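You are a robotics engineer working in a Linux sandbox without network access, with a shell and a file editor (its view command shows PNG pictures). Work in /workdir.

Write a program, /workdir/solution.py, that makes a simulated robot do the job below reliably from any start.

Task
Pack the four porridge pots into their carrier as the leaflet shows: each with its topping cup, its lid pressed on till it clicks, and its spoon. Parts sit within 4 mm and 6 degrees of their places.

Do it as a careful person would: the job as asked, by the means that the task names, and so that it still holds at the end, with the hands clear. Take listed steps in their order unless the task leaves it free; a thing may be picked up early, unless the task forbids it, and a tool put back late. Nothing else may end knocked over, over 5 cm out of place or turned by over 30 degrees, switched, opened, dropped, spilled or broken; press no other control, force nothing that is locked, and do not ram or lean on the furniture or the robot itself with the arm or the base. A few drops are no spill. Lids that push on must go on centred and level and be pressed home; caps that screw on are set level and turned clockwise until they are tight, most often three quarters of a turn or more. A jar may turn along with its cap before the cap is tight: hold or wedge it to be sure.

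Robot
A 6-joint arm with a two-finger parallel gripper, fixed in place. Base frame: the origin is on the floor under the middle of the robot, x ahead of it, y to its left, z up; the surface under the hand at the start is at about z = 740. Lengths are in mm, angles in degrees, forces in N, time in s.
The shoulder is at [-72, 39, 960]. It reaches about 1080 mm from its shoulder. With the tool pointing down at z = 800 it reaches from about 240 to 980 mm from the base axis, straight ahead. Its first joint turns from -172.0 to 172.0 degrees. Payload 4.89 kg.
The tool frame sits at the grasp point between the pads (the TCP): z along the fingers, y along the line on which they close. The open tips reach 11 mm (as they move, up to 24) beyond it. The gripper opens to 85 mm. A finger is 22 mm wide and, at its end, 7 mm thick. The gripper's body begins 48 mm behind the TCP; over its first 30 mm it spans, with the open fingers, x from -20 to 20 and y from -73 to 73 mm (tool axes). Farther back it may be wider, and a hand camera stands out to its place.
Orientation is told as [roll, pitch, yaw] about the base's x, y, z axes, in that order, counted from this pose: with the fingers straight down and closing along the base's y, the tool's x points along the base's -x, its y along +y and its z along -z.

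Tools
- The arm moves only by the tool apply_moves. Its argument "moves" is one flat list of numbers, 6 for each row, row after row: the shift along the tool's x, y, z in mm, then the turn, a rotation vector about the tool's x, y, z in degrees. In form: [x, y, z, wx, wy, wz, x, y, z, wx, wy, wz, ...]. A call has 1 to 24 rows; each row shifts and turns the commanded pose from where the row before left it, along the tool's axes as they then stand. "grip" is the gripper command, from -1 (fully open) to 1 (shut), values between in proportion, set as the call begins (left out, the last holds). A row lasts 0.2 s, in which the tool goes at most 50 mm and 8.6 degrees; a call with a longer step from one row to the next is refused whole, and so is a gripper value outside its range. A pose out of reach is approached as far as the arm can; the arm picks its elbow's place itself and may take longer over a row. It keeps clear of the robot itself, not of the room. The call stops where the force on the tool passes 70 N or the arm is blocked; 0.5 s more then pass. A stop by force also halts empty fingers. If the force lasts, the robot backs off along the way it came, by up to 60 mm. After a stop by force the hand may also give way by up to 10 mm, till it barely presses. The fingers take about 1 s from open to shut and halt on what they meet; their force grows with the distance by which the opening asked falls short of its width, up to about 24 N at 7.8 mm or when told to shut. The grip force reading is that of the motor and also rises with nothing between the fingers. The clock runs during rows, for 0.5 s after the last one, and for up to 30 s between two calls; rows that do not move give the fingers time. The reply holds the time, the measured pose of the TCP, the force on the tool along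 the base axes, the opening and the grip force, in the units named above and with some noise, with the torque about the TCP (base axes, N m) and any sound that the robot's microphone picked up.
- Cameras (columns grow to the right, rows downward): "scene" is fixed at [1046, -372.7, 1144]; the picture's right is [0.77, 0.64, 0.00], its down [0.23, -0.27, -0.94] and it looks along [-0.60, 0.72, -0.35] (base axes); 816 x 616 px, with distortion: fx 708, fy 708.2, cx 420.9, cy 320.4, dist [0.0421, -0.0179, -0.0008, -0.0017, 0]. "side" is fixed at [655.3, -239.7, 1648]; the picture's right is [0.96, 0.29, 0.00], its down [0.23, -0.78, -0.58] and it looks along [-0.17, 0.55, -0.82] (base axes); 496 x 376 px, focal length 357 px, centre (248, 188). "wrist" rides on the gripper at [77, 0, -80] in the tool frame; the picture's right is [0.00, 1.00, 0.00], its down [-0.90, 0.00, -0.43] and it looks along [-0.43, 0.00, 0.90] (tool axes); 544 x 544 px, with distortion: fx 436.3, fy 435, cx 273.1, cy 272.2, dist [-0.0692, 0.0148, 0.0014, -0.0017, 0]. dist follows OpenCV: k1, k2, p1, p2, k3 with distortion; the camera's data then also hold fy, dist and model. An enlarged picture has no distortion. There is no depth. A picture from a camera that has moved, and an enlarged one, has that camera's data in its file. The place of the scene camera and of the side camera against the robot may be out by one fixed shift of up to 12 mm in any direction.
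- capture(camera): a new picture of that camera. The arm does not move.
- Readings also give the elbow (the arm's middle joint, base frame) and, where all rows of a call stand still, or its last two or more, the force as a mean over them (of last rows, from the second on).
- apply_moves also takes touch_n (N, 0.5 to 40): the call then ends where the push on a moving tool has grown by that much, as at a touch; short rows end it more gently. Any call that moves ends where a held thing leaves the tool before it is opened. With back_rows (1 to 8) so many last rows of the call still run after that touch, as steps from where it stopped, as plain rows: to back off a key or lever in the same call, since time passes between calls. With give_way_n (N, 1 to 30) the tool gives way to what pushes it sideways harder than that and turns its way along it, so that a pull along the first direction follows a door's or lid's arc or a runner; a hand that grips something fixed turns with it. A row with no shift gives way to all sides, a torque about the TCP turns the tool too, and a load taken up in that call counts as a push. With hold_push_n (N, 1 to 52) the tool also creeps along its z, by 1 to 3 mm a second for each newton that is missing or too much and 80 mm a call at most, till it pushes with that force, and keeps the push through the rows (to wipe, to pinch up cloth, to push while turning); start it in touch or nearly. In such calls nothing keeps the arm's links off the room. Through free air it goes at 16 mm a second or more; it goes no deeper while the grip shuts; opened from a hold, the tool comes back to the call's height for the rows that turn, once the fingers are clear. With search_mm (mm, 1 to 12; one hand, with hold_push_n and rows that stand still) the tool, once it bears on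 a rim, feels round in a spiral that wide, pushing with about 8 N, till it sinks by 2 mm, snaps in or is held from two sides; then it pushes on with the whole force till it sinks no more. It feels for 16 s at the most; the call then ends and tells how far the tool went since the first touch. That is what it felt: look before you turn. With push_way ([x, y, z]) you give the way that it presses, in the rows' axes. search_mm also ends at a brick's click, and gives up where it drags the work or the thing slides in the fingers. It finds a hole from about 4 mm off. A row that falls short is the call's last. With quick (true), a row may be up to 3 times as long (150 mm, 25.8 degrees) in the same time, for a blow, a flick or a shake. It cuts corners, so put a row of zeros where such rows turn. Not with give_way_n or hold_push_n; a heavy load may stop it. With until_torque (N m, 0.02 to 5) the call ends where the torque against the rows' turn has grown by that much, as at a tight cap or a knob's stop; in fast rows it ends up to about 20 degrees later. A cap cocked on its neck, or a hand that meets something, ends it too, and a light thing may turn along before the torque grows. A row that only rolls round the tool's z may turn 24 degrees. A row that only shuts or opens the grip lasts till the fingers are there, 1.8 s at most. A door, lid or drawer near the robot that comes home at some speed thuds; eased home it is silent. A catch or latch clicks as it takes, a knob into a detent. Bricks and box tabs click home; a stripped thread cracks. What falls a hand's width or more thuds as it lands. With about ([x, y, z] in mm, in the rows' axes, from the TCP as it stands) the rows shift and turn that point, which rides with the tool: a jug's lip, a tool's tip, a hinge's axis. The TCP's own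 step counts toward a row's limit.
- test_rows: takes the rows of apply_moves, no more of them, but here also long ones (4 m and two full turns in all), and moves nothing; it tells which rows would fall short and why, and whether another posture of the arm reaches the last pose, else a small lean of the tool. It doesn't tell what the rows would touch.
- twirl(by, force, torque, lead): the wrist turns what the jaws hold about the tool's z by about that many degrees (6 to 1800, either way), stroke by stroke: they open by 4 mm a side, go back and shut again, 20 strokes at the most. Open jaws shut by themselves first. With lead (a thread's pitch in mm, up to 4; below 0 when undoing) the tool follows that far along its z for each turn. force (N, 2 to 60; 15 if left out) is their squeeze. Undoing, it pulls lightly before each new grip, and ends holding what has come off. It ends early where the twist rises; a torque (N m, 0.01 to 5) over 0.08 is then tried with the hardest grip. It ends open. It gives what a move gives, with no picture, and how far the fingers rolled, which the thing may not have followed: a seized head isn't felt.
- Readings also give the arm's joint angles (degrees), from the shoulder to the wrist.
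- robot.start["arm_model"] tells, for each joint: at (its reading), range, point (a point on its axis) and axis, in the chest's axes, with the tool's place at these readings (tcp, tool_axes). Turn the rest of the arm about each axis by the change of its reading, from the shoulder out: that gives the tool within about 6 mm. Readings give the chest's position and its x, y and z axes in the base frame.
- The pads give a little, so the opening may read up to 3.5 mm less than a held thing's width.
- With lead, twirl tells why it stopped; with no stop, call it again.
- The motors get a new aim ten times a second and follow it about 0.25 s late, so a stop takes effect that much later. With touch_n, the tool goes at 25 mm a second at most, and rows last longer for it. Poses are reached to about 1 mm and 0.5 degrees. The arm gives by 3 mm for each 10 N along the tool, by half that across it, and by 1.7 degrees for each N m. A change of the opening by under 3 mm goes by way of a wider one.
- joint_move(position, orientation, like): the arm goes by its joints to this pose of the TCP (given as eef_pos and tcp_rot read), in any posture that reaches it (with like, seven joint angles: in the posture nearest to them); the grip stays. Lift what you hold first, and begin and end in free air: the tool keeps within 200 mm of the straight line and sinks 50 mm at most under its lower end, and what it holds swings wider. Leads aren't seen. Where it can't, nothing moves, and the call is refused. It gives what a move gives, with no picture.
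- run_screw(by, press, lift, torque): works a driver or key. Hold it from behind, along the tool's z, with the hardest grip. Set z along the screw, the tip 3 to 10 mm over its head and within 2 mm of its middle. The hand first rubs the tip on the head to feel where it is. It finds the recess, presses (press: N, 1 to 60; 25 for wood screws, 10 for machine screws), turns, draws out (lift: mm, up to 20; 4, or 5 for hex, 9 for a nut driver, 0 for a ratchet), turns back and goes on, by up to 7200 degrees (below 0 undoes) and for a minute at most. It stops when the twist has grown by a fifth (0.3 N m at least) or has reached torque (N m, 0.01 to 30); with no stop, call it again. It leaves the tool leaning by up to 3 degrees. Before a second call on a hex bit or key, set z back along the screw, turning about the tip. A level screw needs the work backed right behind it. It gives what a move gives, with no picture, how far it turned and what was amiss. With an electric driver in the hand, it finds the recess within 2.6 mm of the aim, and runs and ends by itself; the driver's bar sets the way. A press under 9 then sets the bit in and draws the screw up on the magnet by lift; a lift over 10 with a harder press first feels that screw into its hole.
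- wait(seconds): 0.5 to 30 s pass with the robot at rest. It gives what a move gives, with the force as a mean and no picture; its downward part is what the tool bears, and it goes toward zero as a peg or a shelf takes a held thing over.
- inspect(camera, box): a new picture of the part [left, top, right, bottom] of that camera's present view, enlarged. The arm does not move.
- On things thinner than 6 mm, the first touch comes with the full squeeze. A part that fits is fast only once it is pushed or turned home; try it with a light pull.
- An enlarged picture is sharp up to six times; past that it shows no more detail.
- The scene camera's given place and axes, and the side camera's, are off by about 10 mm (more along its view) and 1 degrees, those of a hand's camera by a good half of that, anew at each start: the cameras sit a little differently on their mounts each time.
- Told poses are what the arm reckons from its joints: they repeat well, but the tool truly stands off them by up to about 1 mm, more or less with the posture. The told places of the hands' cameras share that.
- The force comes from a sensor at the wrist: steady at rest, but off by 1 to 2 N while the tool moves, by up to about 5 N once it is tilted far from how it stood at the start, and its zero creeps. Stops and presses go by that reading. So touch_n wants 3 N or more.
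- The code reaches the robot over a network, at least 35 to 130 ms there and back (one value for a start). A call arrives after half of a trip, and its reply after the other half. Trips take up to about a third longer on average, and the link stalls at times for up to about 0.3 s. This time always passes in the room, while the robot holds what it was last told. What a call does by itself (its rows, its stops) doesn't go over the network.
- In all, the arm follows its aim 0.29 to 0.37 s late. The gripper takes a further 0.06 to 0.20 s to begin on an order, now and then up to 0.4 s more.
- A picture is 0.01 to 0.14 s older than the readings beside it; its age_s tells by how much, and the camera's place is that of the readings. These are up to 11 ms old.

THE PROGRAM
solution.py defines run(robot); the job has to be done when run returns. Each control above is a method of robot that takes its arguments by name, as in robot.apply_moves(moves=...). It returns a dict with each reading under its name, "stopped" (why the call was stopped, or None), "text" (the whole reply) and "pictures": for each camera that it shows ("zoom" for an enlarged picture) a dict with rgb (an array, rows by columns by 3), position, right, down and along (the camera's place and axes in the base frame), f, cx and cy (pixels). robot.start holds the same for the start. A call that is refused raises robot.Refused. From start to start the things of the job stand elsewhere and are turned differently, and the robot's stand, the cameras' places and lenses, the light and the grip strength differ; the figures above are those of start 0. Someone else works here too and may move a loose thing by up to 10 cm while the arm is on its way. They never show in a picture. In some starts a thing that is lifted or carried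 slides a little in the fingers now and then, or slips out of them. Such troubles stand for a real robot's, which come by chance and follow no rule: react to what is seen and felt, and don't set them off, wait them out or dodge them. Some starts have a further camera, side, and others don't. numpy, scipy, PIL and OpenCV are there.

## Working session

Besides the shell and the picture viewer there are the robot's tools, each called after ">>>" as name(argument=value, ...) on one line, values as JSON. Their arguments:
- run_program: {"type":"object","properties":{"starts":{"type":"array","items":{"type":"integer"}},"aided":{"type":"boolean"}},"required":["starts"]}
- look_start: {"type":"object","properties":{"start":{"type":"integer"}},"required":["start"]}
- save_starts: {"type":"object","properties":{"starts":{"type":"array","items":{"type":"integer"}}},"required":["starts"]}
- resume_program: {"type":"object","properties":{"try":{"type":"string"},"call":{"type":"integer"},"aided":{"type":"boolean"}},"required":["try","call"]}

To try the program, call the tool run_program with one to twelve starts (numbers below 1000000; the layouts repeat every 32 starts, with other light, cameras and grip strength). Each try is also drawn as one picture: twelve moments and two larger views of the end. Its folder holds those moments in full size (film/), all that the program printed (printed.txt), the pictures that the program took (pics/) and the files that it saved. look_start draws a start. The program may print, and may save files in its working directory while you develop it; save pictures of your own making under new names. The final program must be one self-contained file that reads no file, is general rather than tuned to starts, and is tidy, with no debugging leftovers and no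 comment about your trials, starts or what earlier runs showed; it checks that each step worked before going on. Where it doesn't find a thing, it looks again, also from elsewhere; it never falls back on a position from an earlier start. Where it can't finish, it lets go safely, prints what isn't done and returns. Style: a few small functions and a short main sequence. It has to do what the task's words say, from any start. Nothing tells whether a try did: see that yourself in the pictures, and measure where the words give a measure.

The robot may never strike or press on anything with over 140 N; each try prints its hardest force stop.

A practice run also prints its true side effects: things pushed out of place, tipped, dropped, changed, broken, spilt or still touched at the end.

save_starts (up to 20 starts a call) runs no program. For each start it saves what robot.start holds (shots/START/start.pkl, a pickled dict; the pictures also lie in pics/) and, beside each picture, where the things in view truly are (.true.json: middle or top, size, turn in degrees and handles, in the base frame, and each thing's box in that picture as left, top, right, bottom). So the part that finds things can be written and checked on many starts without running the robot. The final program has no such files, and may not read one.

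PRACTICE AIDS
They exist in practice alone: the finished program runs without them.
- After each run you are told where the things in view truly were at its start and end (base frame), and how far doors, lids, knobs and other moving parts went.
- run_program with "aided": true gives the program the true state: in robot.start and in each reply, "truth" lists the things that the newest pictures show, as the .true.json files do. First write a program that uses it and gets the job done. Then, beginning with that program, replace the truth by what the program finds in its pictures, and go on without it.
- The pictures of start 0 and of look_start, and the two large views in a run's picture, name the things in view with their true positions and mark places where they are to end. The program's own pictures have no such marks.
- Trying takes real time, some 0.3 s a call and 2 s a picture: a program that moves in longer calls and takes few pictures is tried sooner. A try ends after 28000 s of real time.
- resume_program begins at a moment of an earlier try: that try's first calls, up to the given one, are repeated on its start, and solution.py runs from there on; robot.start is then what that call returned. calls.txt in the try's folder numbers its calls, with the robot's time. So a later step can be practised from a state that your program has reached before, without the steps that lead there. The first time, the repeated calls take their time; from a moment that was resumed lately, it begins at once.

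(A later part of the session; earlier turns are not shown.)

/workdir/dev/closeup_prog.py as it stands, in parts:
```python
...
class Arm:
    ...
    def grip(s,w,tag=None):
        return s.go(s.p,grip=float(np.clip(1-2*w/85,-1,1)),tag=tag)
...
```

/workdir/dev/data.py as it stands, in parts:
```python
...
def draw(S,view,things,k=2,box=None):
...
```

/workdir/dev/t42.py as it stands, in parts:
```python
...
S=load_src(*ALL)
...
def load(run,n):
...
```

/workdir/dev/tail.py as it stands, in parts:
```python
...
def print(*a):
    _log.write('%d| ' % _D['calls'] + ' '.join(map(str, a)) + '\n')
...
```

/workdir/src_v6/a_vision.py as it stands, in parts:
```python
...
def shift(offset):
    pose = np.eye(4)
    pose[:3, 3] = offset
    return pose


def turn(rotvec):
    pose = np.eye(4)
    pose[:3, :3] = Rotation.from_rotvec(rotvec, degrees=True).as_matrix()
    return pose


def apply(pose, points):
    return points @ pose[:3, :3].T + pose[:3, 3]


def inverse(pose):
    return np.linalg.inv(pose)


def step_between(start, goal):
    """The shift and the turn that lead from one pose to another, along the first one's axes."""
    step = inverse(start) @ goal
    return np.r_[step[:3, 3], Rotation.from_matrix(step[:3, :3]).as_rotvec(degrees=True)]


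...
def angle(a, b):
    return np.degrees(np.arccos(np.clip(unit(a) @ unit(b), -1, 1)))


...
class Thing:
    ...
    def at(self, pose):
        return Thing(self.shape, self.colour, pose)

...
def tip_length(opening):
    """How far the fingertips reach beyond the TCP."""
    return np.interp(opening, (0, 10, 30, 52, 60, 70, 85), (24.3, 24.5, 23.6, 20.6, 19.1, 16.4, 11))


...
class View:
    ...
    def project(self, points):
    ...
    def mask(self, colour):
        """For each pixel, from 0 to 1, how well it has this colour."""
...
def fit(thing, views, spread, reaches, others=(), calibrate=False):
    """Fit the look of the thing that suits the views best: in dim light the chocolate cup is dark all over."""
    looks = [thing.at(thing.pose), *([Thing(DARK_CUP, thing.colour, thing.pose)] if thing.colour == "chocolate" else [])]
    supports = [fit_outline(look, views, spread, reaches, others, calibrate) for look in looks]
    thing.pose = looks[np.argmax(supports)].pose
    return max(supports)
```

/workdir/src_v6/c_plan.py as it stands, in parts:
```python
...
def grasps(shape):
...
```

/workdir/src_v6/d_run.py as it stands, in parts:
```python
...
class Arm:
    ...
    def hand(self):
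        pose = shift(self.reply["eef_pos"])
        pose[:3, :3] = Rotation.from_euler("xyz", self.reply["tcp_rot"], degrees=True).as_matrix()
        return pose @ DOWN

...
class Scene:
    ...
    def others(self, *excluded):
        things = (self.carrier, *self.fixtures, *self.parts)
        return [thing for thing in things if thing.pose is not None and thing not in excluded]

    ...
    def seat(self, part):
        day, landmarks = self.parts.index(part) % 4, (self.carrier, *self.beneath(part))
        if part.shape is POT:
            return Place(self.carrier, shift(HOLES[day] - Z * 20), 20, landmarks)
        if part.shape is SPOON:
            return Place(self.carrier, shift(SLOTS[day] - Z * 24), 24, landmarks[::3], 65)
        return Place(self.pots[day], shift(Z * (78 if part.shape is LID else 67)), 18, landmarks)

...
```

View /workdir/view/a.png

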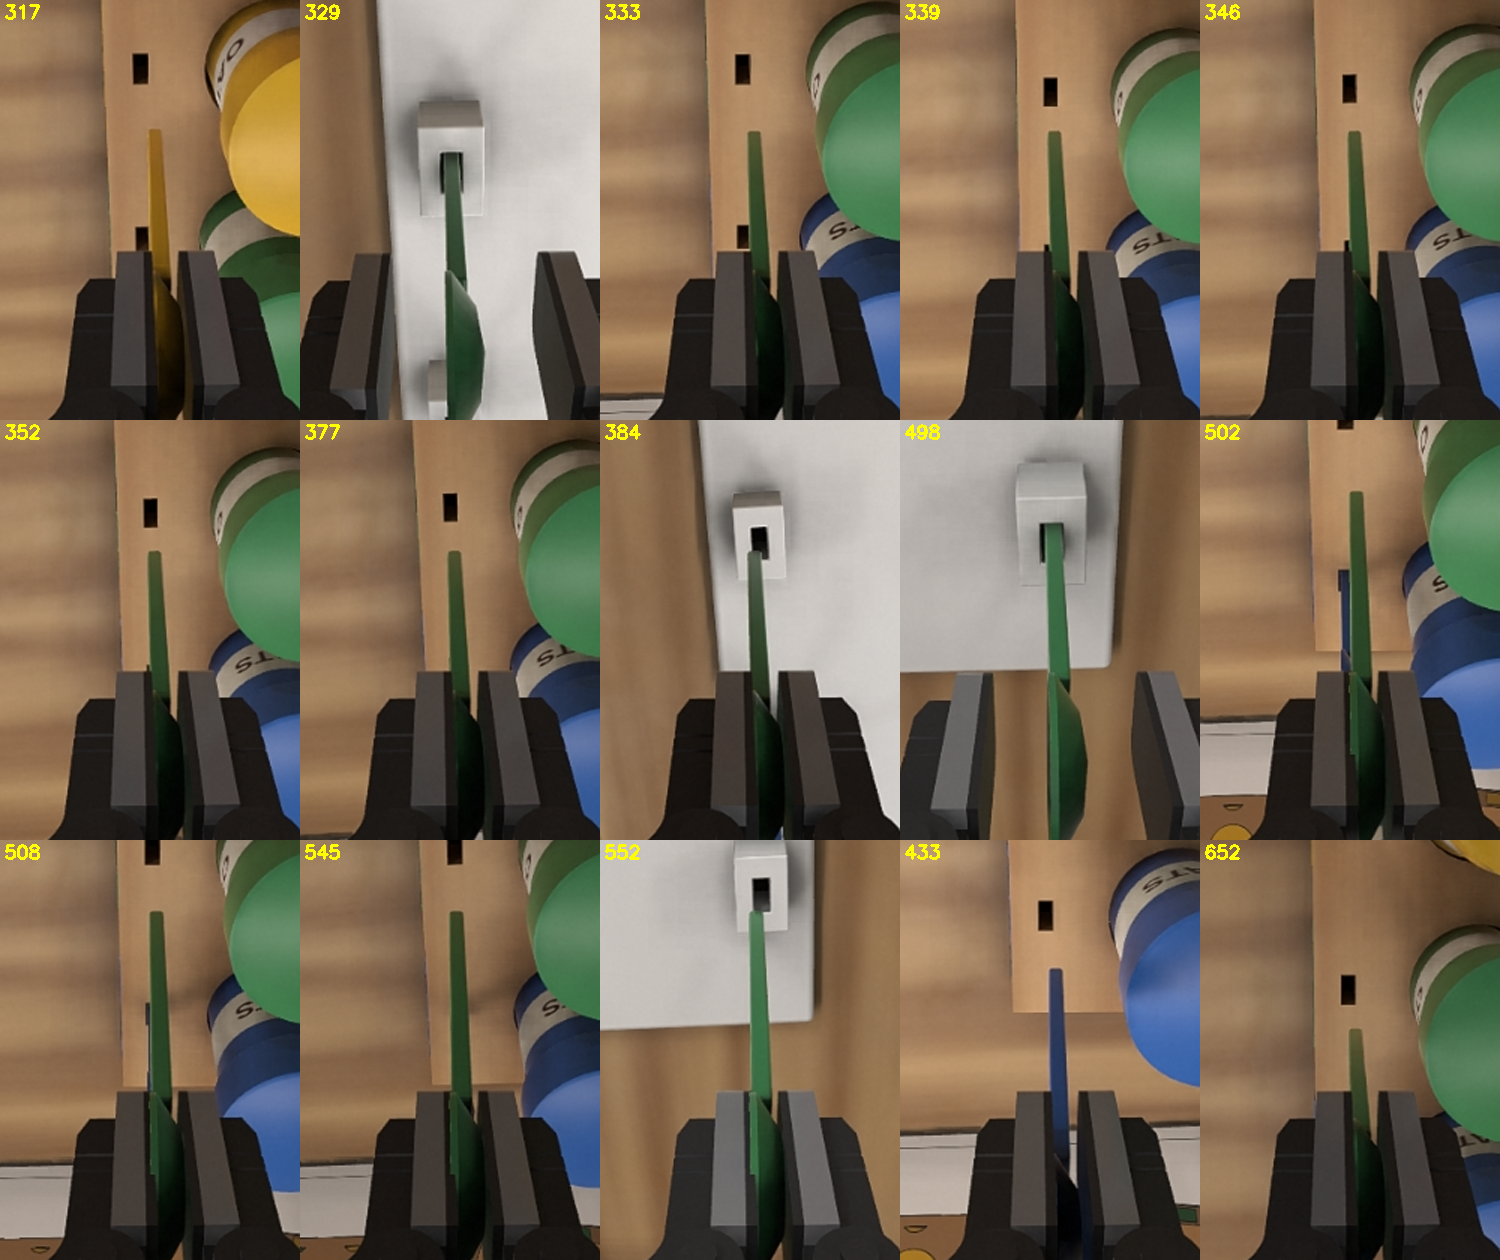

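```bash
cd /workdir/dev && cat > t48.py <<'EOF'
from t42 import *
from itertools import product
class A(FakeArm):
    def hold(s,p): s.load,s.grip=p,S.inverse(s.hand)@p.pose
if __name__=='__main__':
  sc,V,T,q,get,N=load(39,137); ims=[]
  for p in sc.pots+sc.lids: p.pose=sc.seat(p).pose
  for n,k in ((317,1),(333,2),(339,2),(433,3),(502,2)):
    v=get(n,6.5); p=sc.spoons[k]; seat=sc.seat(p).pose
    g0=min((S.inverse(g.tool) for g in S.grasps(S.SPOON) if g.final),key=lambda g:np.linalg.norm((v.hand@g-seat)[:3,:3]))
    arm=sc.arm=A(v.hand); p.pose=v.hand@g0; arm.hold(p)
    across, tips = abs(arm.grip[1, :3]), arm.hand @ S.shift(S.Z * S.tip_length(0)); spread=np.r_[2.5 - 1.8 * across, 0.8 + 3 * across]
    print(n,p,'tilt of guess %.0f'%p.tilt); res=[]
    for swing,slide in product((0,-8,8,-16,16),(0,7,14,21)):
        g=p.at(tips @ S.turn(S.X * swing) @ S.inverse(tips) @ S.shift(S.Z * -slide) @ p.pose)
        q=S.fit(g,[v],spread*(2 if swing else 1),S.WIDE,sc.others(p)); res.append((q,swing,slide,g))
    for q,sw,sl,g in [res[0]]+sorted(res,key=lambda r:-r[0])[:4]: print('   %.2f'%q,sw,sl,'foot moved',S.step_between(p.pose,g.pose))
    box=np.s_[480:1320,660:1020]
    ims+=[draw(S,v,[res[0][3]],3)[box],draw(S,v,[max(res,key=lambda r:r[0])[3]],3)[box]] if n in (333,502) else []
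    if n==333: ims.append(cv2.resize(np.dstack([v.mask('green')]*3),None,fx=3,fy=3)[box])
    p.pose=None
  cv2.imwrite('/workdir/view/a.png',np.hstack(ims))
EOF
python3 t48.py
```

```text
317 yellow spoon tilt of guess 1
   0.68 0 0 foot moved [-0.2  2.1  0.2  0.5  0.3  0.3]
   0.70 0 7 foot moved [ 2.5  2.2 -5.9  0.5 -0.9  0.3]
   0.68 0 0 foot moved [-0.2  2.1  0.2  0.5  0.3  0.3]
   0.68 0 14 foot moved [  6.    2.6 -13.2   1.   -5.    0.6]
   0.50 0 21 foot moved [ -1.1   2.  -21.2   0.3   0.3   0.8]
333 green spoon tilt of guess 0
   0.60 0 0 foot moved [ 0.2  1.8  0.8  0.4  0.5 -0. ]
   0.63 0 14 foot moved [  6.6   2.2 -12.6   0.7  -4.6   0.4]
   0.61 0 7 foot moved [ 3.4  1.9 -5.9  0.4 -1.8  0.3]
   0.60 0 0 foot moved [ 0.2  1.8  0.8  0.4  0.5 -0. ]
   0.42 0 21 foot moved [ -0.9   1.9 -20.9   0.5   0.3   0.2]
339 green spoon tilt of guess 5
   0.61 0 0 foot moved [ 0.6  1.9  0.1  0.5 -0.5  0.3]
   0.67 0 14 foot moved [  7.    2.2 -13.7   0.5  -4.9   0.4]
   0.63 0 7 foot moved [ 3.4  2.  -6.   0.5 -1.3  0.3]
   0.61 0 0 foot moved [ 0.6  1.9  0.1  0.5 -0.5  0.3]
   0.48 0 21 foot moved [  0.8   2.  -21.1   0.3   0.4   0.4]
433 blue spoon tilt of guess 0
   0.64 0 0 foot moved [-0.6  2.2  0.4  0.7  1.3  0.3]
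   0.68 0 14 foot moved [  6.    2.5 -13.7   0.8  -4.8   0.3]
   0.67 0 7 foot moved [ 2.1  2.4 -5.7  0.7  0.1  0.2]
   0.64 0 0 foot moved [-0.6  2.2  0.4  0.7  1.3  0.3]
   0.47 0 21 foot moved [ -1.    2.3 -21.2   0.6   0.6   0.4]
502 green spoon tilt of guess 0
   0.71 0 0 foot moved [-0.7  2.3  0.3  0.8  0.2 -0.1]
   0.76 0 14 foot moved [  7.1   2.7 -12.3   1.   -5.2   0.3]
   0.72 0 7 foot moved [ 3.1  2.5 -5.8  0.9 -2.2  0.1]
   0.71 0 0 foot moved [-0.7  2.3  0.3  0.8  0.2 -0.1]
   0.53 0 21 foot moved [ -1.3   2.7 -20.7   0.9   1.1   0.6]
```

View /workdir/view/a.png

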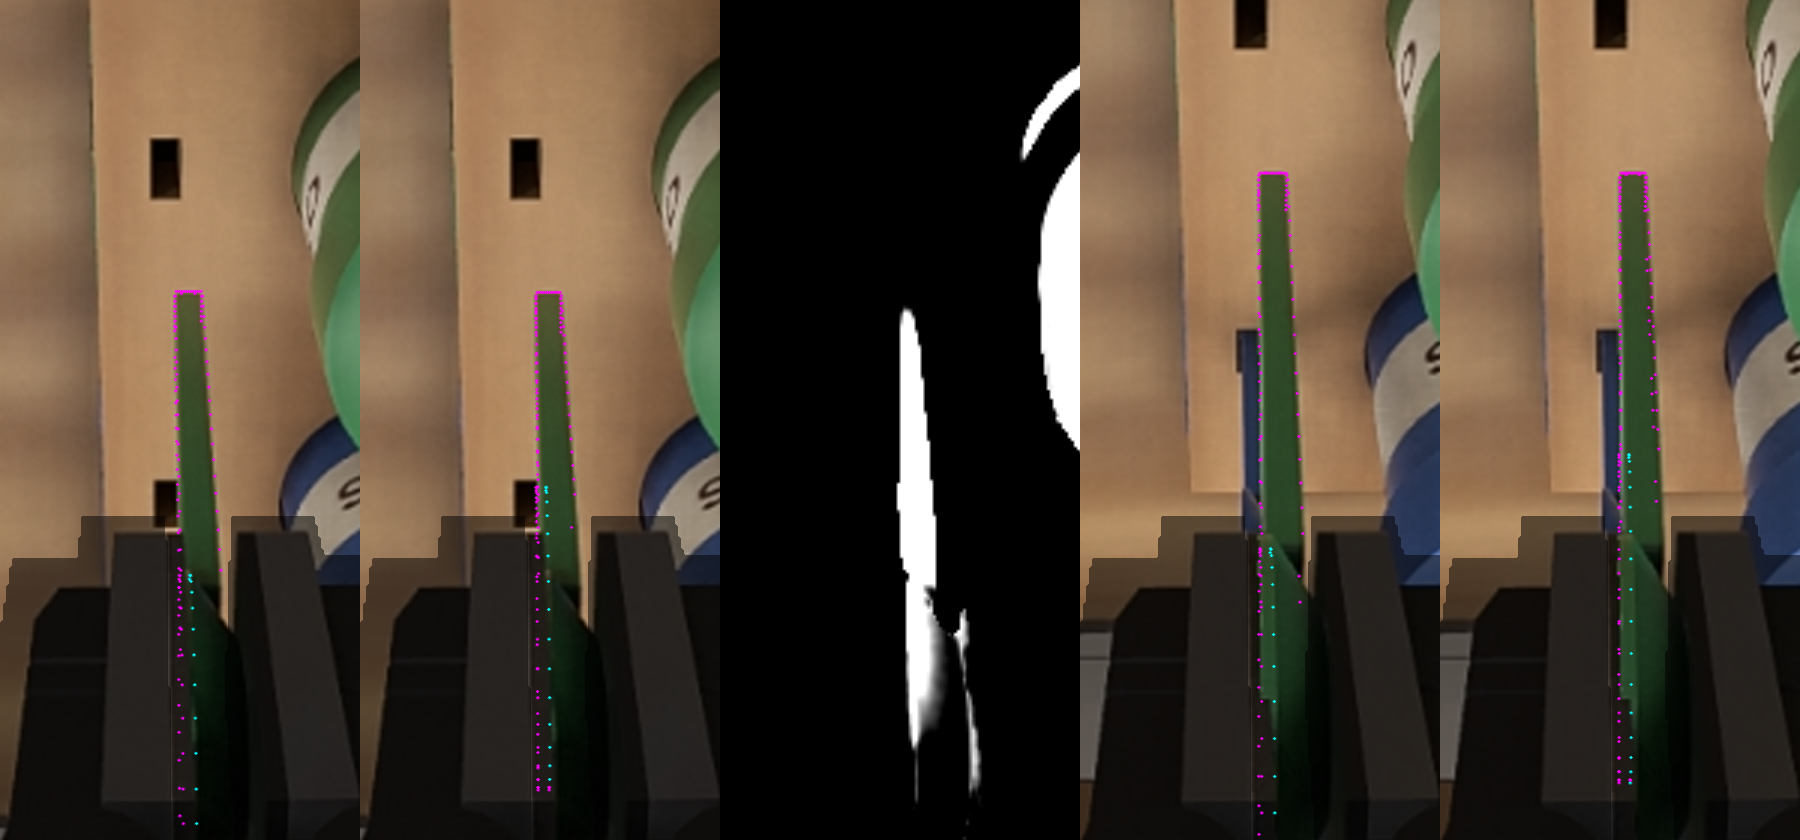

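```bash
cd /workdir/dev && cat > t49.py <<'EOF'
from t48 import *
R=[(35,n) for n in range(116,128)]+[(39,n) for n in range(128,140)]
def hovers(a):
    sc,V,T,q,get,N=load(*a)
    for p in sc.pots+sc.lids: p.pose=sc.seat(p).pose
    finals=[S.inverse(g.tool) for g in S.grasps(S.SPOON) if g.final]
    for n in N[-(len(N)//2):]:
        v=get(n,6.5)
        for p in sc.spoons:
            above=S.shift(S.Z*89)@sc.seat(p).pose
            g0=min(finals,key=lambda g:np.linalg.norm((v.hand@g-above)[:3,:3]))
            d=(v.hand@g0-above)[:3,3]
            if np.linalg.norm(d[:2])<12 and abs(d[2])<3.5 and S.angle((v.hand@g0)[:3,2],S.Z)<4 and v.mask(p.colour)[v.project(S.apply(v.hand@g0,S.Z*25)).astype(int)[1],255:300].max()>200:
                yield sc,v,p,g0
def job(a):
    out=''
    for sc,v,p,g0 in hovers(a):
        arm=sc.arm=A(v.hand); p.pose=v.hand@g0; arm.hold(p)
        across=abs(arm.grip[1, :3]); spread=np.r_[2.5 - 1.8 * across, 0.8 + 3 * across]; res=[]
        for slide in (0,7,14,21):
            g=p.at(S.shift(S.Z * -slide) @ p.pose); res.append((S.fit(g,[v],spread,S.WIDE,sc.others(p)),g))
        st=S.step_between(p.pose,res[0][1].pose); st[0]*=np.sign(g0[0,0]); st[4]*=np.sign(g0[0,0])
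        out+='%d %d %-6s lean %2.0f q %.2f gain %s foot %s\n'%(a[1],v.n,p.colour,S.angle(-v.hand[:3,2],S.Z),res[0][0],' '.join('%5.2f'%(r[0]-res[0][0]) for r in res[1:]),st); p.pose=None
    return out
if __name__=='__main__':
    from multiprocessing import Pool
    for o in Pool(2).imap(job,R): print(o,end='',flush=True)
EOF
OMP_NUM_THREADS=1 OPENBLAS_NUM_THREADS=1 timeout 570 python3 t49.py
```

```text
116 329 red    lean  0 q 0.67 gain -0.03 -0.03 -0.26 foot [-1.5  0.5 -0.4  1.   1.3  0.3]
116 344 yellow lean  0 q 0.66 gain -0.01 -0.03 -0.25 foot [-0.4  1.  -0.4  1.2  0.2 -0.1]
116 360 green  lean  0 q 0.66 gain -0.03 -0.01 -0.21 foot [-1.8  0.6 -0.1  0.9  0.7  0.5]
116 376 blue   lean  0 q 0.63 gain -0.03  0.02 -0.20 foot [-1.7  0.5 -0.2  0.9  1.   0.3]
117 257 red    lean  0 q 0.67 gain  0.06  0.05 -0.01 foot [ 1.2  1.6  0.9  0.9 -1.8 -0.1]
117 273 yellow lean  1 q 0.71 gain  0.06  0.04 -0.22 foot [ 0.   1.2  0.6  0.6 -0.3  0. ]
117 367 green  lean  0 q 0.61 gain  0.02 -0.01 -0.01 foot [ 0.4  1.  -0.5  0.5 -0.6 -0.2]
117 384 blue   lean  0 q 0.48 gain  0.03 -0.10 -0.13 foot [-0.2  0.9 -0.4  0.5  0.  -0.2]
118 290 red    lean  0 q 0.67 gain  0.04  0.02 -0.02 foot [ 1.2  0.6 -0.6  0.6 -0.9  0.4]
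118 307 yellow lean  0 q 0.73 gain -0.00 -0.02 -0.30 foot [-1.8  1.1 -0.5  0.9  1.1  0.2]
118 324 green  lean  0 q 0.71 gain -0.03 -0.02 -0.24 foot [-1.2  0.7 -0.6  0.7  0.7  0.4]
118 330 green  lean  1 q 0.70 gain -0.02 -0.01 -0.20 foot [-1.1  0.8 -0.4  0.7  0.5  0.4]
118 347 blue   lean  0 q 0.67 gain -0.08 -0.01 -0.21 foot [-1.1  0.6 -0.4  0.6  0.4  0.3]
119 290 red    lean  0 q 0.72 gain -0.01 -0.00 -0.03 foot [ 1.   0.8 -0.4  0.7 -0.5  0.5]
119 358 yellow lean  0 q 0.76 gain -0.03 -0.03 -0.04 foot [-0.1  2.   0.3  0.8  0.   0.1]
119 374 green  lean  0 q 0.73 gain -0.03 -0.00 -0.27 foot [ 0.   2.1 -0.1  0.8  0.1  0.2]
119 397 blue   lean  0 q 0.72 gain  0.05  0.01 -0.02 foot [ 0.4  2.1 -0.1  0.9 -0.3  0.5]
120 298 red    lean  0 q 0.53 gain -0.04 -0.09 -0.12 foot [ 0.7  0.9  0.8  0.6 -1.4  0.1]
120 318 yellow lean  1 q 0.71 gain  0.03  0.03  0.02 foot [ 2.7  0.7 -0.3  0.5 -2.5  0.4]
120 335 green  lean  0 q 0.72 gain -0.01 -0.00 -0.21 foot [-0.3  1.3  0.3  0.6  0.1 -0. ]
120 412 blue   lean  0 q 0.57 gain -0.04 -0.10 -0.15 foot [ 0.3  0.9  0.4  0.7 -0.6  0.3]
121 284 red    lean  1 q 0.74 gain  0.00  0.00 -0.02 foot [ 1.  -0.  -0.1  0.6 -1.2 -0.3]
121 299 yellow lean  0 q 0.74 gain  0.03  0.02 -0.24 foot [-0.4  0.1  0.3  0.7 -0.9 -0.3]
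121 315 green  lean  0 q 0.78 gain  0.01  0.01 -0.01 foot [ 1.5 -0.1  0.3  0.5 -2.3 -0.3]
121 331 blue   lean  0 q 0.77 gain  0.02 -0.00 -0.02 foot [ 1.3 -0.1  0.   0.6 -1.7 -0.3]
122 275 red    lean  0 q 0.68 gain -0.00  0.00 -0.04 foot [ 0.1  1.3 -0.5  0.7  0.   0.3]
122 292 yellow lean  0 q 0.70 gain  0.01  0.01 -0.27 foot [-1.2  1.6  0.3  0.8  0.3  0. ]
122 307 green  lean  0 q 0.69 gain  0.03 -0.02 -0.03 foot [ 0.2  1.3 -0.1  0.7 -0.7  0.2]
122 324 blue   lean  0 q 0.56 gain -0.09 -0.13 -0.16 foot [-1.3  1.4  0.2  0.7  0.5  0.2]
123 276 red    lean  0 q 0.76 gain  0.02  0.00 -0.26 foot [-1.   0.9  0.6  0.6 -0.3 -0. ]
123 294 yellow lean  1 q 0.76 gain  0.02  0.01 -0.25 foot [ 0.5  1.2  0.5  0.7 -1.1 -0. ]
123 316 green  lean  0 q 0.79 gain -0.01 -0.02 -0.25 foot [-0.4  0.7  0.3  0.4 -0.5 -0.1]
123 333 blue   lean  0 q 0.73 gain  0.02 -0.22 -0.25 foot [-4.1  1.2 -0.2  0.9  4.1 -0.2]
124 370 red    lean  0 q 0.71 gain  0.05  0.02 -0.25 foot [-0.1  1.8  0.1  0.7 -0.4 -0.3]
124 386 yellow lean  1 q 0.56 gain  0.08 -0.06 -0.13 foot [ 0.6  1.8  0.   0.7 -0.7 -0.3]
124 402 green  lean  0 q 0.57 gain -0.03 -0.13 -0.17 foot [-0.6  1.8  0.9  0.6 -0.6 -0.3]
125 290 red    lean  1 q 0.75 gain  0.03  0.03 -0.22 foot [-1.2  2.1  0.8  0.5  0.1  0.4]
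125 306 yellow lean  0 q 0.75 gain  0.02  0.03 -0.23 foot [-1.4  2.2  0.6  0.6  0.3  0.2]
125 322 green  lean  0 q 0.71 gain  0.04  0.00 -0.21 foot [-0.1  2.1  0.5  0.7 -0.4  0.1]
125 336 blue   lean  0 q 0.54 gain -0.07 -0.12 -0.17 foot [-0.6  1.9 -0.2  0.4  0.5  0.5]
126 380 red    lean  0 q 0.67 gain -0.00  0.00 -0.19 foot [ 0.5  0.7 -0.5  0.5 -0.4  0.2]
126 396 yellow lean  0 q 0.70 gain -0.01  0.00 -0.26 foot [-0.7  0.9  0.   0.6  0.3 -0.1]
126 412 green  lean  0 q 0.71 gain  0.03  0.03  0.01 foot [ 0.7  0.7  0.3  0.5 -1.4  0.2]
126 429 blue   lean  0 q 0.61 gain  0.00 -0.00 -0.18 foot [-0.4  0.7  0.   0.5  0.1  0.2]
127 282 red    lean  0 q 0.69 gain -0.04 -0.04 -0.25 foot [-0.9  0.5 -0.3  0.7  0.2  0.2]
127 298 yellow lean  0 q 0.75 gain -0.07 -0.05 -0.36 foot [-1.3  1.2 -0.3  1.1  0.5  0. ]
127 314 green  lean  0 q 0.67 gain -0.03  0.00 -0.23 foot [-1.8  0.6 -0.5  0.7  0.8  0.1]
127 338 blue   lean  1 q 0.66 gain -0.06 -0.03 -0.28 foot [-1.4  0.8 -0.2  0.8  0.4 -0. ]
128 344 red    lean  0 q 0.77 gain  0.03 -0.01 -0.05 foot [ 0.1  0.4  0.2  0.7 -1.3 -0.4]
128 350 red    lean  1 q 0.77 gain  0.03 -0.01 -0.04 foot [ 0.1  0.5  0.3  0.8 -1.5 -0.3]
128 366 yellow lean  0 q 0.78 gain  0.05 -0.01 -0.04 foot [ 1.5  0.6  0.1  0.9 -2.2 -0.1]
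128 389 green  lean  0 q 0.76 gain  0.04 -0.01 -0.03 foot [ 0.8  0.3 -0.1  0.6 -1.  -0.1]
128 406 blue   lean  0 q 0.76 gain  0.00 -0.03 -0.04 foot [ 1.6  0.7 -0.   0.9 -2.  -0.1]
129 341 red    lean  1 q 0.54 gain -0.03 -0.10 -0.21 foot [ 0.8  0.1  0.2  1.  -0.5  0.4]
129 357 yellow lean  0 q 0.63 gain -0.00 -0.16 -0.18 foot [-3.3  2.   1.2  0.2  1.1  0.1]
129 373 green  lean  0 q 0.67 gain  0.04 -0.19 -0.19 foot [-2.   2.7  0.5  0.8  1.  -0. ]
129 379 green  lean  1 q 0.68 gain  0.03 -0.19 -0.19 foot [-2.   2.7  0.5  0.7  1.   0.1]
129 386 green  lean  1 q 0.69 gain  0.03 -0.19 -0.19 foot [-1.9  2.7  0.6  0.7  0.9  0.2]
129 402 blue   lean 13 q 0.72 gain  0.02 -0.19 -0.21 foot [-0.7  2.7  0.2  0.8  0.5  0.3]
130 313 red    lean  0 q 0.79 gain -0.01 -0.04 -0.06 foot [ 1.4  0.5 -0.2  0.7 -0.9  0.4]
130 330 yellow lean  0 q 0.83 gain  0.01 -0.05 -0.08 foot [ 2.4  0.7 -0.1  0.8 -2.   0.4]
130 346 green  lean  0 q 0.73 gain  0.04 -0.01 -0.05 foot [ 0.2  0.5 -0.   0.7 -0.7  0.4]
130 362 blue   lean  1 q 0.58 gain -0.06 -0.13 -0.16 foot [-0.9  0.3  0.3  0.5 -0.   0.5]
130 369 blue   lean  1 q 0.58 gain -0.09 -0.12 -0.18 foot [-0.9  0.2  0.2  0.5  0.3  0.5]
131 295 red    lean  0 q 0.77 gain  0.02 -0.23 -0.28 foot [-2.2  2.2 -0.   0.7  1.2  0. ]
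131 311 yellow lean  1 q 0.77 gain  0.05  0.00 -0.25 foot [-1.2  2.3  1.   0.9  0.   0.2]
131 327 green  lean  0 q 0.80 gain  0.04 -0.23 -0.29 foot [-2.1  2.2  0.6  0.7  0.7  0.3]
131 343 blue   lean  0 q 0.78 gain  0.04  0.02 -0.27 foot [-1.3  2.2  0.9  0.7 -0.1  0.2]
132 277 red    lean  0 q 0.71 gain  0.03 -0.01 -0.04 foot [ 1.4  2.1 -1.1  0.6 -0.3  0.3]
132 292 yellow lean  0 q 0.74 gain  0.02 -0.04 -0.05 foot [ 0.1  2.2 -0.6  0.6  0.   0.2]
132 308 green  lean  1 q 0.74 gain  0.02 -0.00 -0.34 foot [-0.3  2.1 -0.6  0.6 -0.1  0.4]
132 324 blue   lean  0 q 0.69 gain  0.04  0.03 -0.00 foot [ 0.6  2.2 -0.7  0.7 -0.3  0.3]
132 332 blue   lean  1 q 0.68 gain  0.05  0.03  0.03 foot [ 1.7  1.9  0.1  0.6 -2.1  0.3]
133 277 red    lean  0 q 0.73 gain -0.03 -0.03 -0.29 foot [-1.5  1.7 -0.4  0.8  0.  -0.6]
133 294 yellow lean  0 q 0.67 gain  0.00 -0.04 -0.25 foot [-0.   1.6 -0.8  0.7 -0.2 -0.4]
133 310 green  lean  0 q 0.56 gain -0.04 -0.06 -0.18 foot [-0.2  1.5 -0.9  0.7  0.  -0.4]
134 258 red    lean  1 q 0.70 gain  0.02 -0.03 -0.04 foot [ 0.4  1.3 -0.8  0.7  0.3  0.1]
134 276 yellow lean  0 q 0.74 gain -0.01 -0.03 -0.02 foot [-0.4  1.4 -0.5  0.8  0.2  0.1]
134 292 green  lean  0 q 0.75 gain  0.01 -0.04 -0.04 foot [ 0.6  1.4 -1.   0.7 -0.3  0.4]
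134 308 blue   lean  1 q 0.73 gain -0.00 -0.07 -0.05 foot [-0.3  1.4 -0.5  0.8 -0.2  0.4]
135 300 red    lean  0 q 0.77 gain  0.02  0.00 -0.04 foot [ 1.2 -0.1 -0.1  0.7 -1.8  0.3]
135 316 yellow lean  0 q 0.74 gain  0.03 -0.00 -0.06 foot [ 1.3  0.2  0.1  0.9 -1.6  0.1]
135 333 green  lean  0 q 0.75 gain  0.02 -0.01 -0.08 foot [ 0.2  0.5  0.2  1.1 -0.9  0.2]
135 350 blue   lean  0 q 0.71 gain  0.03 -0.01 -0.07 foot [ 0.3  0.3  0.1  1.  -0.9  0.2]
136 271 red    lean  0 q 0.77 gain  0.01  0.00 -0.22 foot [ 0.6  2.  -0.5  0.7 -0.2  0.1]
136 293 yellow lean  0 q 0.81 gain -0.01 -0.01 -0.05 foot [ 0.9  2.1  0.5  1.  -1.4  0.2]
136 309 green  lean  0 q 0.79 gain  0.02  0.02 -0.24 foot [ 0.5  2.2 -0.1  0.9 -0.2  0.2]
136 327 blue   lean  0 q 0.77 gain  0.02  0.03 -0.23 foot [-0.6  2.2 -0.3  0.9  0.5  0.2]
137 433 blue   lean  0 q 0.64 gain  0.03  0.05 -0.17 foot [ 0.6  2.2  0.4  0.7 -1.3  0.3]
137 502 green  lean 12 q 0.71 gain  0.02  0.06 -0.17 foot [ 0.7  2.3  0.3  0.8 -0.2 -0.1]
137 652 green  lean 12 q 0.44 gain -0.03 -0.09 -0.10 foot [ 1.2  2.   0.1  0.4 -0.6  0. ]
138 281 red    lean  0 q 0.77 gain -0.02  0.01 -0.31 foot [-1.7  1.2  0.3  0.6  0.9  0.2]
138 297 yellow lean  1 q 0.74 gain  0.02  0.01 -0.25 foot [ 0.4  1.3 -0.1  0.7 -0.5  0.1]
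138 313 green  lean  0 q 0.79 gain -0.02 -0.03 -0.33 foot [-1.   1.1  0.5  0.6  0.1  0.3]
138 330 blue   lean  1 q 0.78 gain -0.03 -0.06 -0.32 foot [-2.   1.2 -0.1  0.6  1.2  0.1]
139 356 red    lean  0 q 0.65 gain  0.05  0.05  0.06 foot [ 1.2  1.8  0.6  0.9 -1.9 -0.4]
139 378 yellow lean  0 q 0.66 gain  0.05  0.07 -0.18 foot [-0.2  1.4  0.7  0.6 -0.6 -0.3]
139 395 green  lean  0 q 0.71 gain  0.02  0.03 -0.20 foot [-0.6  1.9  1.3  0.9 -0.8 -0.3]
139 412 blue   lean  0 q 0.66 gain  0.03  0.00 -0.17 foot [ 1.   1.9  0.7  1.  -1.8 -0.3]
```

```bash
cd /workdir/dev && cat > t50.py <<'EOF'
from t48 import *
sc,V,T,q,get,N=load(31,112)
for p in sc.pots+sc.lids: p.pose=sc.seat(p).pose
for n,w in ((310,6.5),(317,4.5),(325,4.5),(334,4),(340,4),(366,4)):
    v=get(n,w); p=sc.spoons[0]; g0=min((S.shift(S.Z*7)@S.inverse(g.tool) for g in S.grasps(S.SPOON)[:2]),key=lambda g:g[1,1])
    arm=sc.arm=A(v.hand); p.pose=v.hand@g0; arm.hold(p)
    across, tips = abs(arm.grip[1, :3]), arm.hand @ S.shift(S.Z * S.tip_length(0)); spread=np.r_[2.5 - 1.8 * across, 0.8 + 3 * across]
    print(n); res=[]
    for swing,slide in product((0,-8,8,-16,16),(0,7,14,21)):
        g=p.at(tips @ S.turn(S.X * swing) @ S.inverse(tips) @ S.shift(S.Z * -slide) @ p.pose)
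        q=S.fit(g,[v],spread*(2 if swing else 1),S.WIDE,sc.others(p)); res.append((q,swing,slide,g))
    for q,sw,sl,g in [res[0]]+sorted(res,key=lambda r:-r[0])[:3]: print('   %.2f'%q,sw,sl,'foot moved',S.step_between(p.pose,g.pose))
EOF
python3 t50.py; cd ..; for f in runs/0[23]*/log.txt; do awk -v f=$f '/\| plan/{k=$0} /\| lower False/{ if (k ~ /spoon/) print substr(f,6,12), $0}' $f; done | cut -c1-120 | head -70; echo; for f in runs/03*/log.txt; do awk '/\| plan/{k=$0} /\| lower True/{ if (k ~ /spoon/) print $0}' $f; done | sed 's/.*off \[//; s/\].*//' | awk '{printf "%s ",$3}'
```

```text
310
   0.70 0 0 foot moved [-0.2 -0.6 -0.9 -0.1  0.5 -0.4]
   0.70 0 0 foot moved [-0.2 -0.6 -0.9 -0.1  0.5 -0.4]
   0.67 0 7 foot moved [-2.1 -0.4 -6.1 -0.1 -0.1 -0.5]
   0.67 0 14 foot moved [ -5.   -0.3 -13.2  -0.    2.4  -0.7]
317
   0.11 0 0 foot moved [-0.4 -0.4  0.3 -0.6  0.3  0.1]
   0.75 -8 21 foot moved [ -0.8 -10.8 -19.2  -6.4   0.6  -0.3]
   0.70 -8 14 foot moved [  1.3 -10.6 -13.5  -6.7  -0.8  -0.3]
   0.66 -8 7 foot moved [  4.3 -10.2  -5.7  -7.2  -4.    0.2]
325
   0.10 0 0 foot moved [-0.1 -0.2  0.2 -0.4  0.3  0.1]
   0.76 -8 21 foot moved [ -0.7 -13.2 -19.4  -7.8   0.4  -0.1]
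   0.74 -8 14 foot moved [  0.8 -13.  -15.   -7.7   0.6  -0.4]
   0.68 -8 7 foot moved [  3.7 -12.6  -7.3  -8.4  -2.4   0.1]
334
   0.07 0 0 foot moved [ 0.1 -0.  -0.  -0.1  0.1  0. ]
   0.79 -8 21 foot moved [ -0.8 -16.4 -19.2  -9.6   0.3  -0.2]
   0.78 -8 14 foot moved [  0.6 -16.2 -15.3  -9.4   0.8  -0.3]
   0.75 -8 7 foot moved [  2.9 -15.8  -9.2 -10.1  -1.7  -0. ]
340
   0.06 0 0 foot moved [-0.1 -0.   0.  -0.   0.  -0. ]
   0.79 -16 21 foot moved [ -0.3 -25.3 -15.6 -14.7   0.7  -0.4]
   0.75 -16 14 foot moved [  1.8 -24.8 -10.1 -14.8   0.5  -0.6]
   0.71 -16 7 foot moved [  3.5 -24.2  -5.5 -15.6  -1.6  -0.4]
366
   0.05 0 0 foot moved [-1.1 -0.1  0.1  0.1  0.6 -0. ]
   0.59 -16 14 foot moved [ -5.  -31.  -12.4 -17.9   4.3  -0.7]
   0.59 -16 21 foot moved [ -5.2 -32.4 -17.1 -18.3   2.8  -0.2]
   0.48 -16 7 foot moved [ -6.6 -27.4  -5.3 -17.1   5.4  -0.9]
022_start18/ 488| lower False off [-0.4 -0.4 19.1] cpu 0.0
022_start18/ 494| lower False off [ 0.2  0.3 19.3] cpu 0.0
023_start21/ 490| lower False off [ 0.  -0.5 19.5] cpu 0.1
023_start21/ 496| lower False off [-0.3  0.1 19.9] cpu 0.1
023_start21/ 502| lower False off [ 1.  -0.1 19.3] cpu 0.1
023_start21/ 508| lower False off [-1.4 -0.1 19.6] cpu 0.1
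023_start22/ 525| lower False off [-0.6 -0.3 19.8] cpu 0.0
023_start22/ 531| lower False off [-1.  -0.1 19.6] cpu 0.0
023_start22/ 537| lower False off [ 0.8  0.1 19.9] cpu 0.0
023_start22/ 543| lower False off [-1.3 -0.  19.1] cpu 0.0
023_start22/ 549| lower False off [ 0.5  0.9 18.7] cpu 0.0
023_start22/ 555| lower False off [ 0.5 -1.4 19.1] cpu 0.0
023_start22/ 585| lower False off [ 0.1  0.5 20. ] cpu 0.1
023_start22/ 591| lower False off [-0.5 -0.3 19.6] cpu 0.0
023_start22/ 597| lower False off [ 1.4 -0.2 19.9] cpu 0.0
023_start22/ 603| lower False off [-0.9  0.1 19.9] cpu 0.0
023_start22/ 609| lower False off [ 0.9  0.8 19.5] cpu 0.0
023_start22/ 615| lower False off [ 0.8 -1.2 19.6] cpu 0.0
024_start15/ 225| lower False off [-0.4 -0.3 23.9] cpu 0.1
027_start25/ 306| lower False off [ 0.6 -0.1 20.9] cpu 0.1
027_start26/ 433| lower False off [ 0.  -0.4 19.7] cpu 0.0
027_start26/ 439| lower False off [-0.1  0.4 19.8] cpu 0.0
027_start26/ 445| lower False off [ 0.6 -0.2 19.8] cpu 0.0
027_start26/ 451| lower False off [-1.2 -0.6 19.9] cpu 0.0
027_start26/ 457| lower False off [ 0.4  1.1 20.4] cpu 0.0
027_start26/ 463| lower False off [ 0.6 -1.4 20.6] cpu 0.0
027_start26/ 492| lower False off [ 0.7 -0.4 20.2] cpu 0.0
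027_start26/ 498| lower False off [-0.5  0.6 19.6] cpu 0.0
027_start26/ 504| lower False off [ 1.7  0.6 19.4] cpu 0.0
027_start26/ 510| lower False off [-1.2 -0.4 19. ] cpu 0.0
027_start26/ 516| lower False off [-0.8  1.1 19. ] cpu 0.0
027_start26/ 522| lower False off [-0.4 -0.6 18.5] cpu 0.0
029_start28/ 368| lower False off [-0.1  0.9 23.6] cpu 0.1
030_start56/ 282| lower False off [-0.1 -0.7 23.8] cpu 0.1
030_start62/ 354| lower False off [-0.7 -0.1 19.3] cpu 0.0
030_start62/ 360| lower False off [ 0.3 -0.6 19.2] cpu 0.0
030_start62/ 366| lower False off [-0.5  1.4 19.2] cpu 0.0
030_start62/ 372| lower False off [ 0.4 -1.8 19.5] cpu 0.0
030_start62/ 378| lower False off [-0.3  2.1 19. ] cpu 0.0
030_start62/ 384| lower False off [ 0.3 -2.4 18.9] cpu 0.0
030_start62/ 390| lower False off [-0.2  4.3 18.8] cpu 0.0
030_start62/ 447| lower False off [-0.1 -1.  26.6] cpu 0.1

-1.1 -0.1 0.5 0.2 0. -1.1 -0.1 0. 2.6 1.7 0.1 0.1 0.3 0.2 0.6 -0.3 1.6 0.5 2.6 -0.1 -0.4 0. -0.2 0.1 -0.9 -0.3 -0. 0. -1.1 -0.5 -0.5 -0.9 -0.9 -0.4 -0.4 -0.1 -0.1 0.7 0.5 0.3 0. 0.3 0.1 0.2 0.3 3.5 -0.4 -0.2 0. 1.5 0.1 0.4 2.7 -0.5 0.4 -0.5 -0.1 
```

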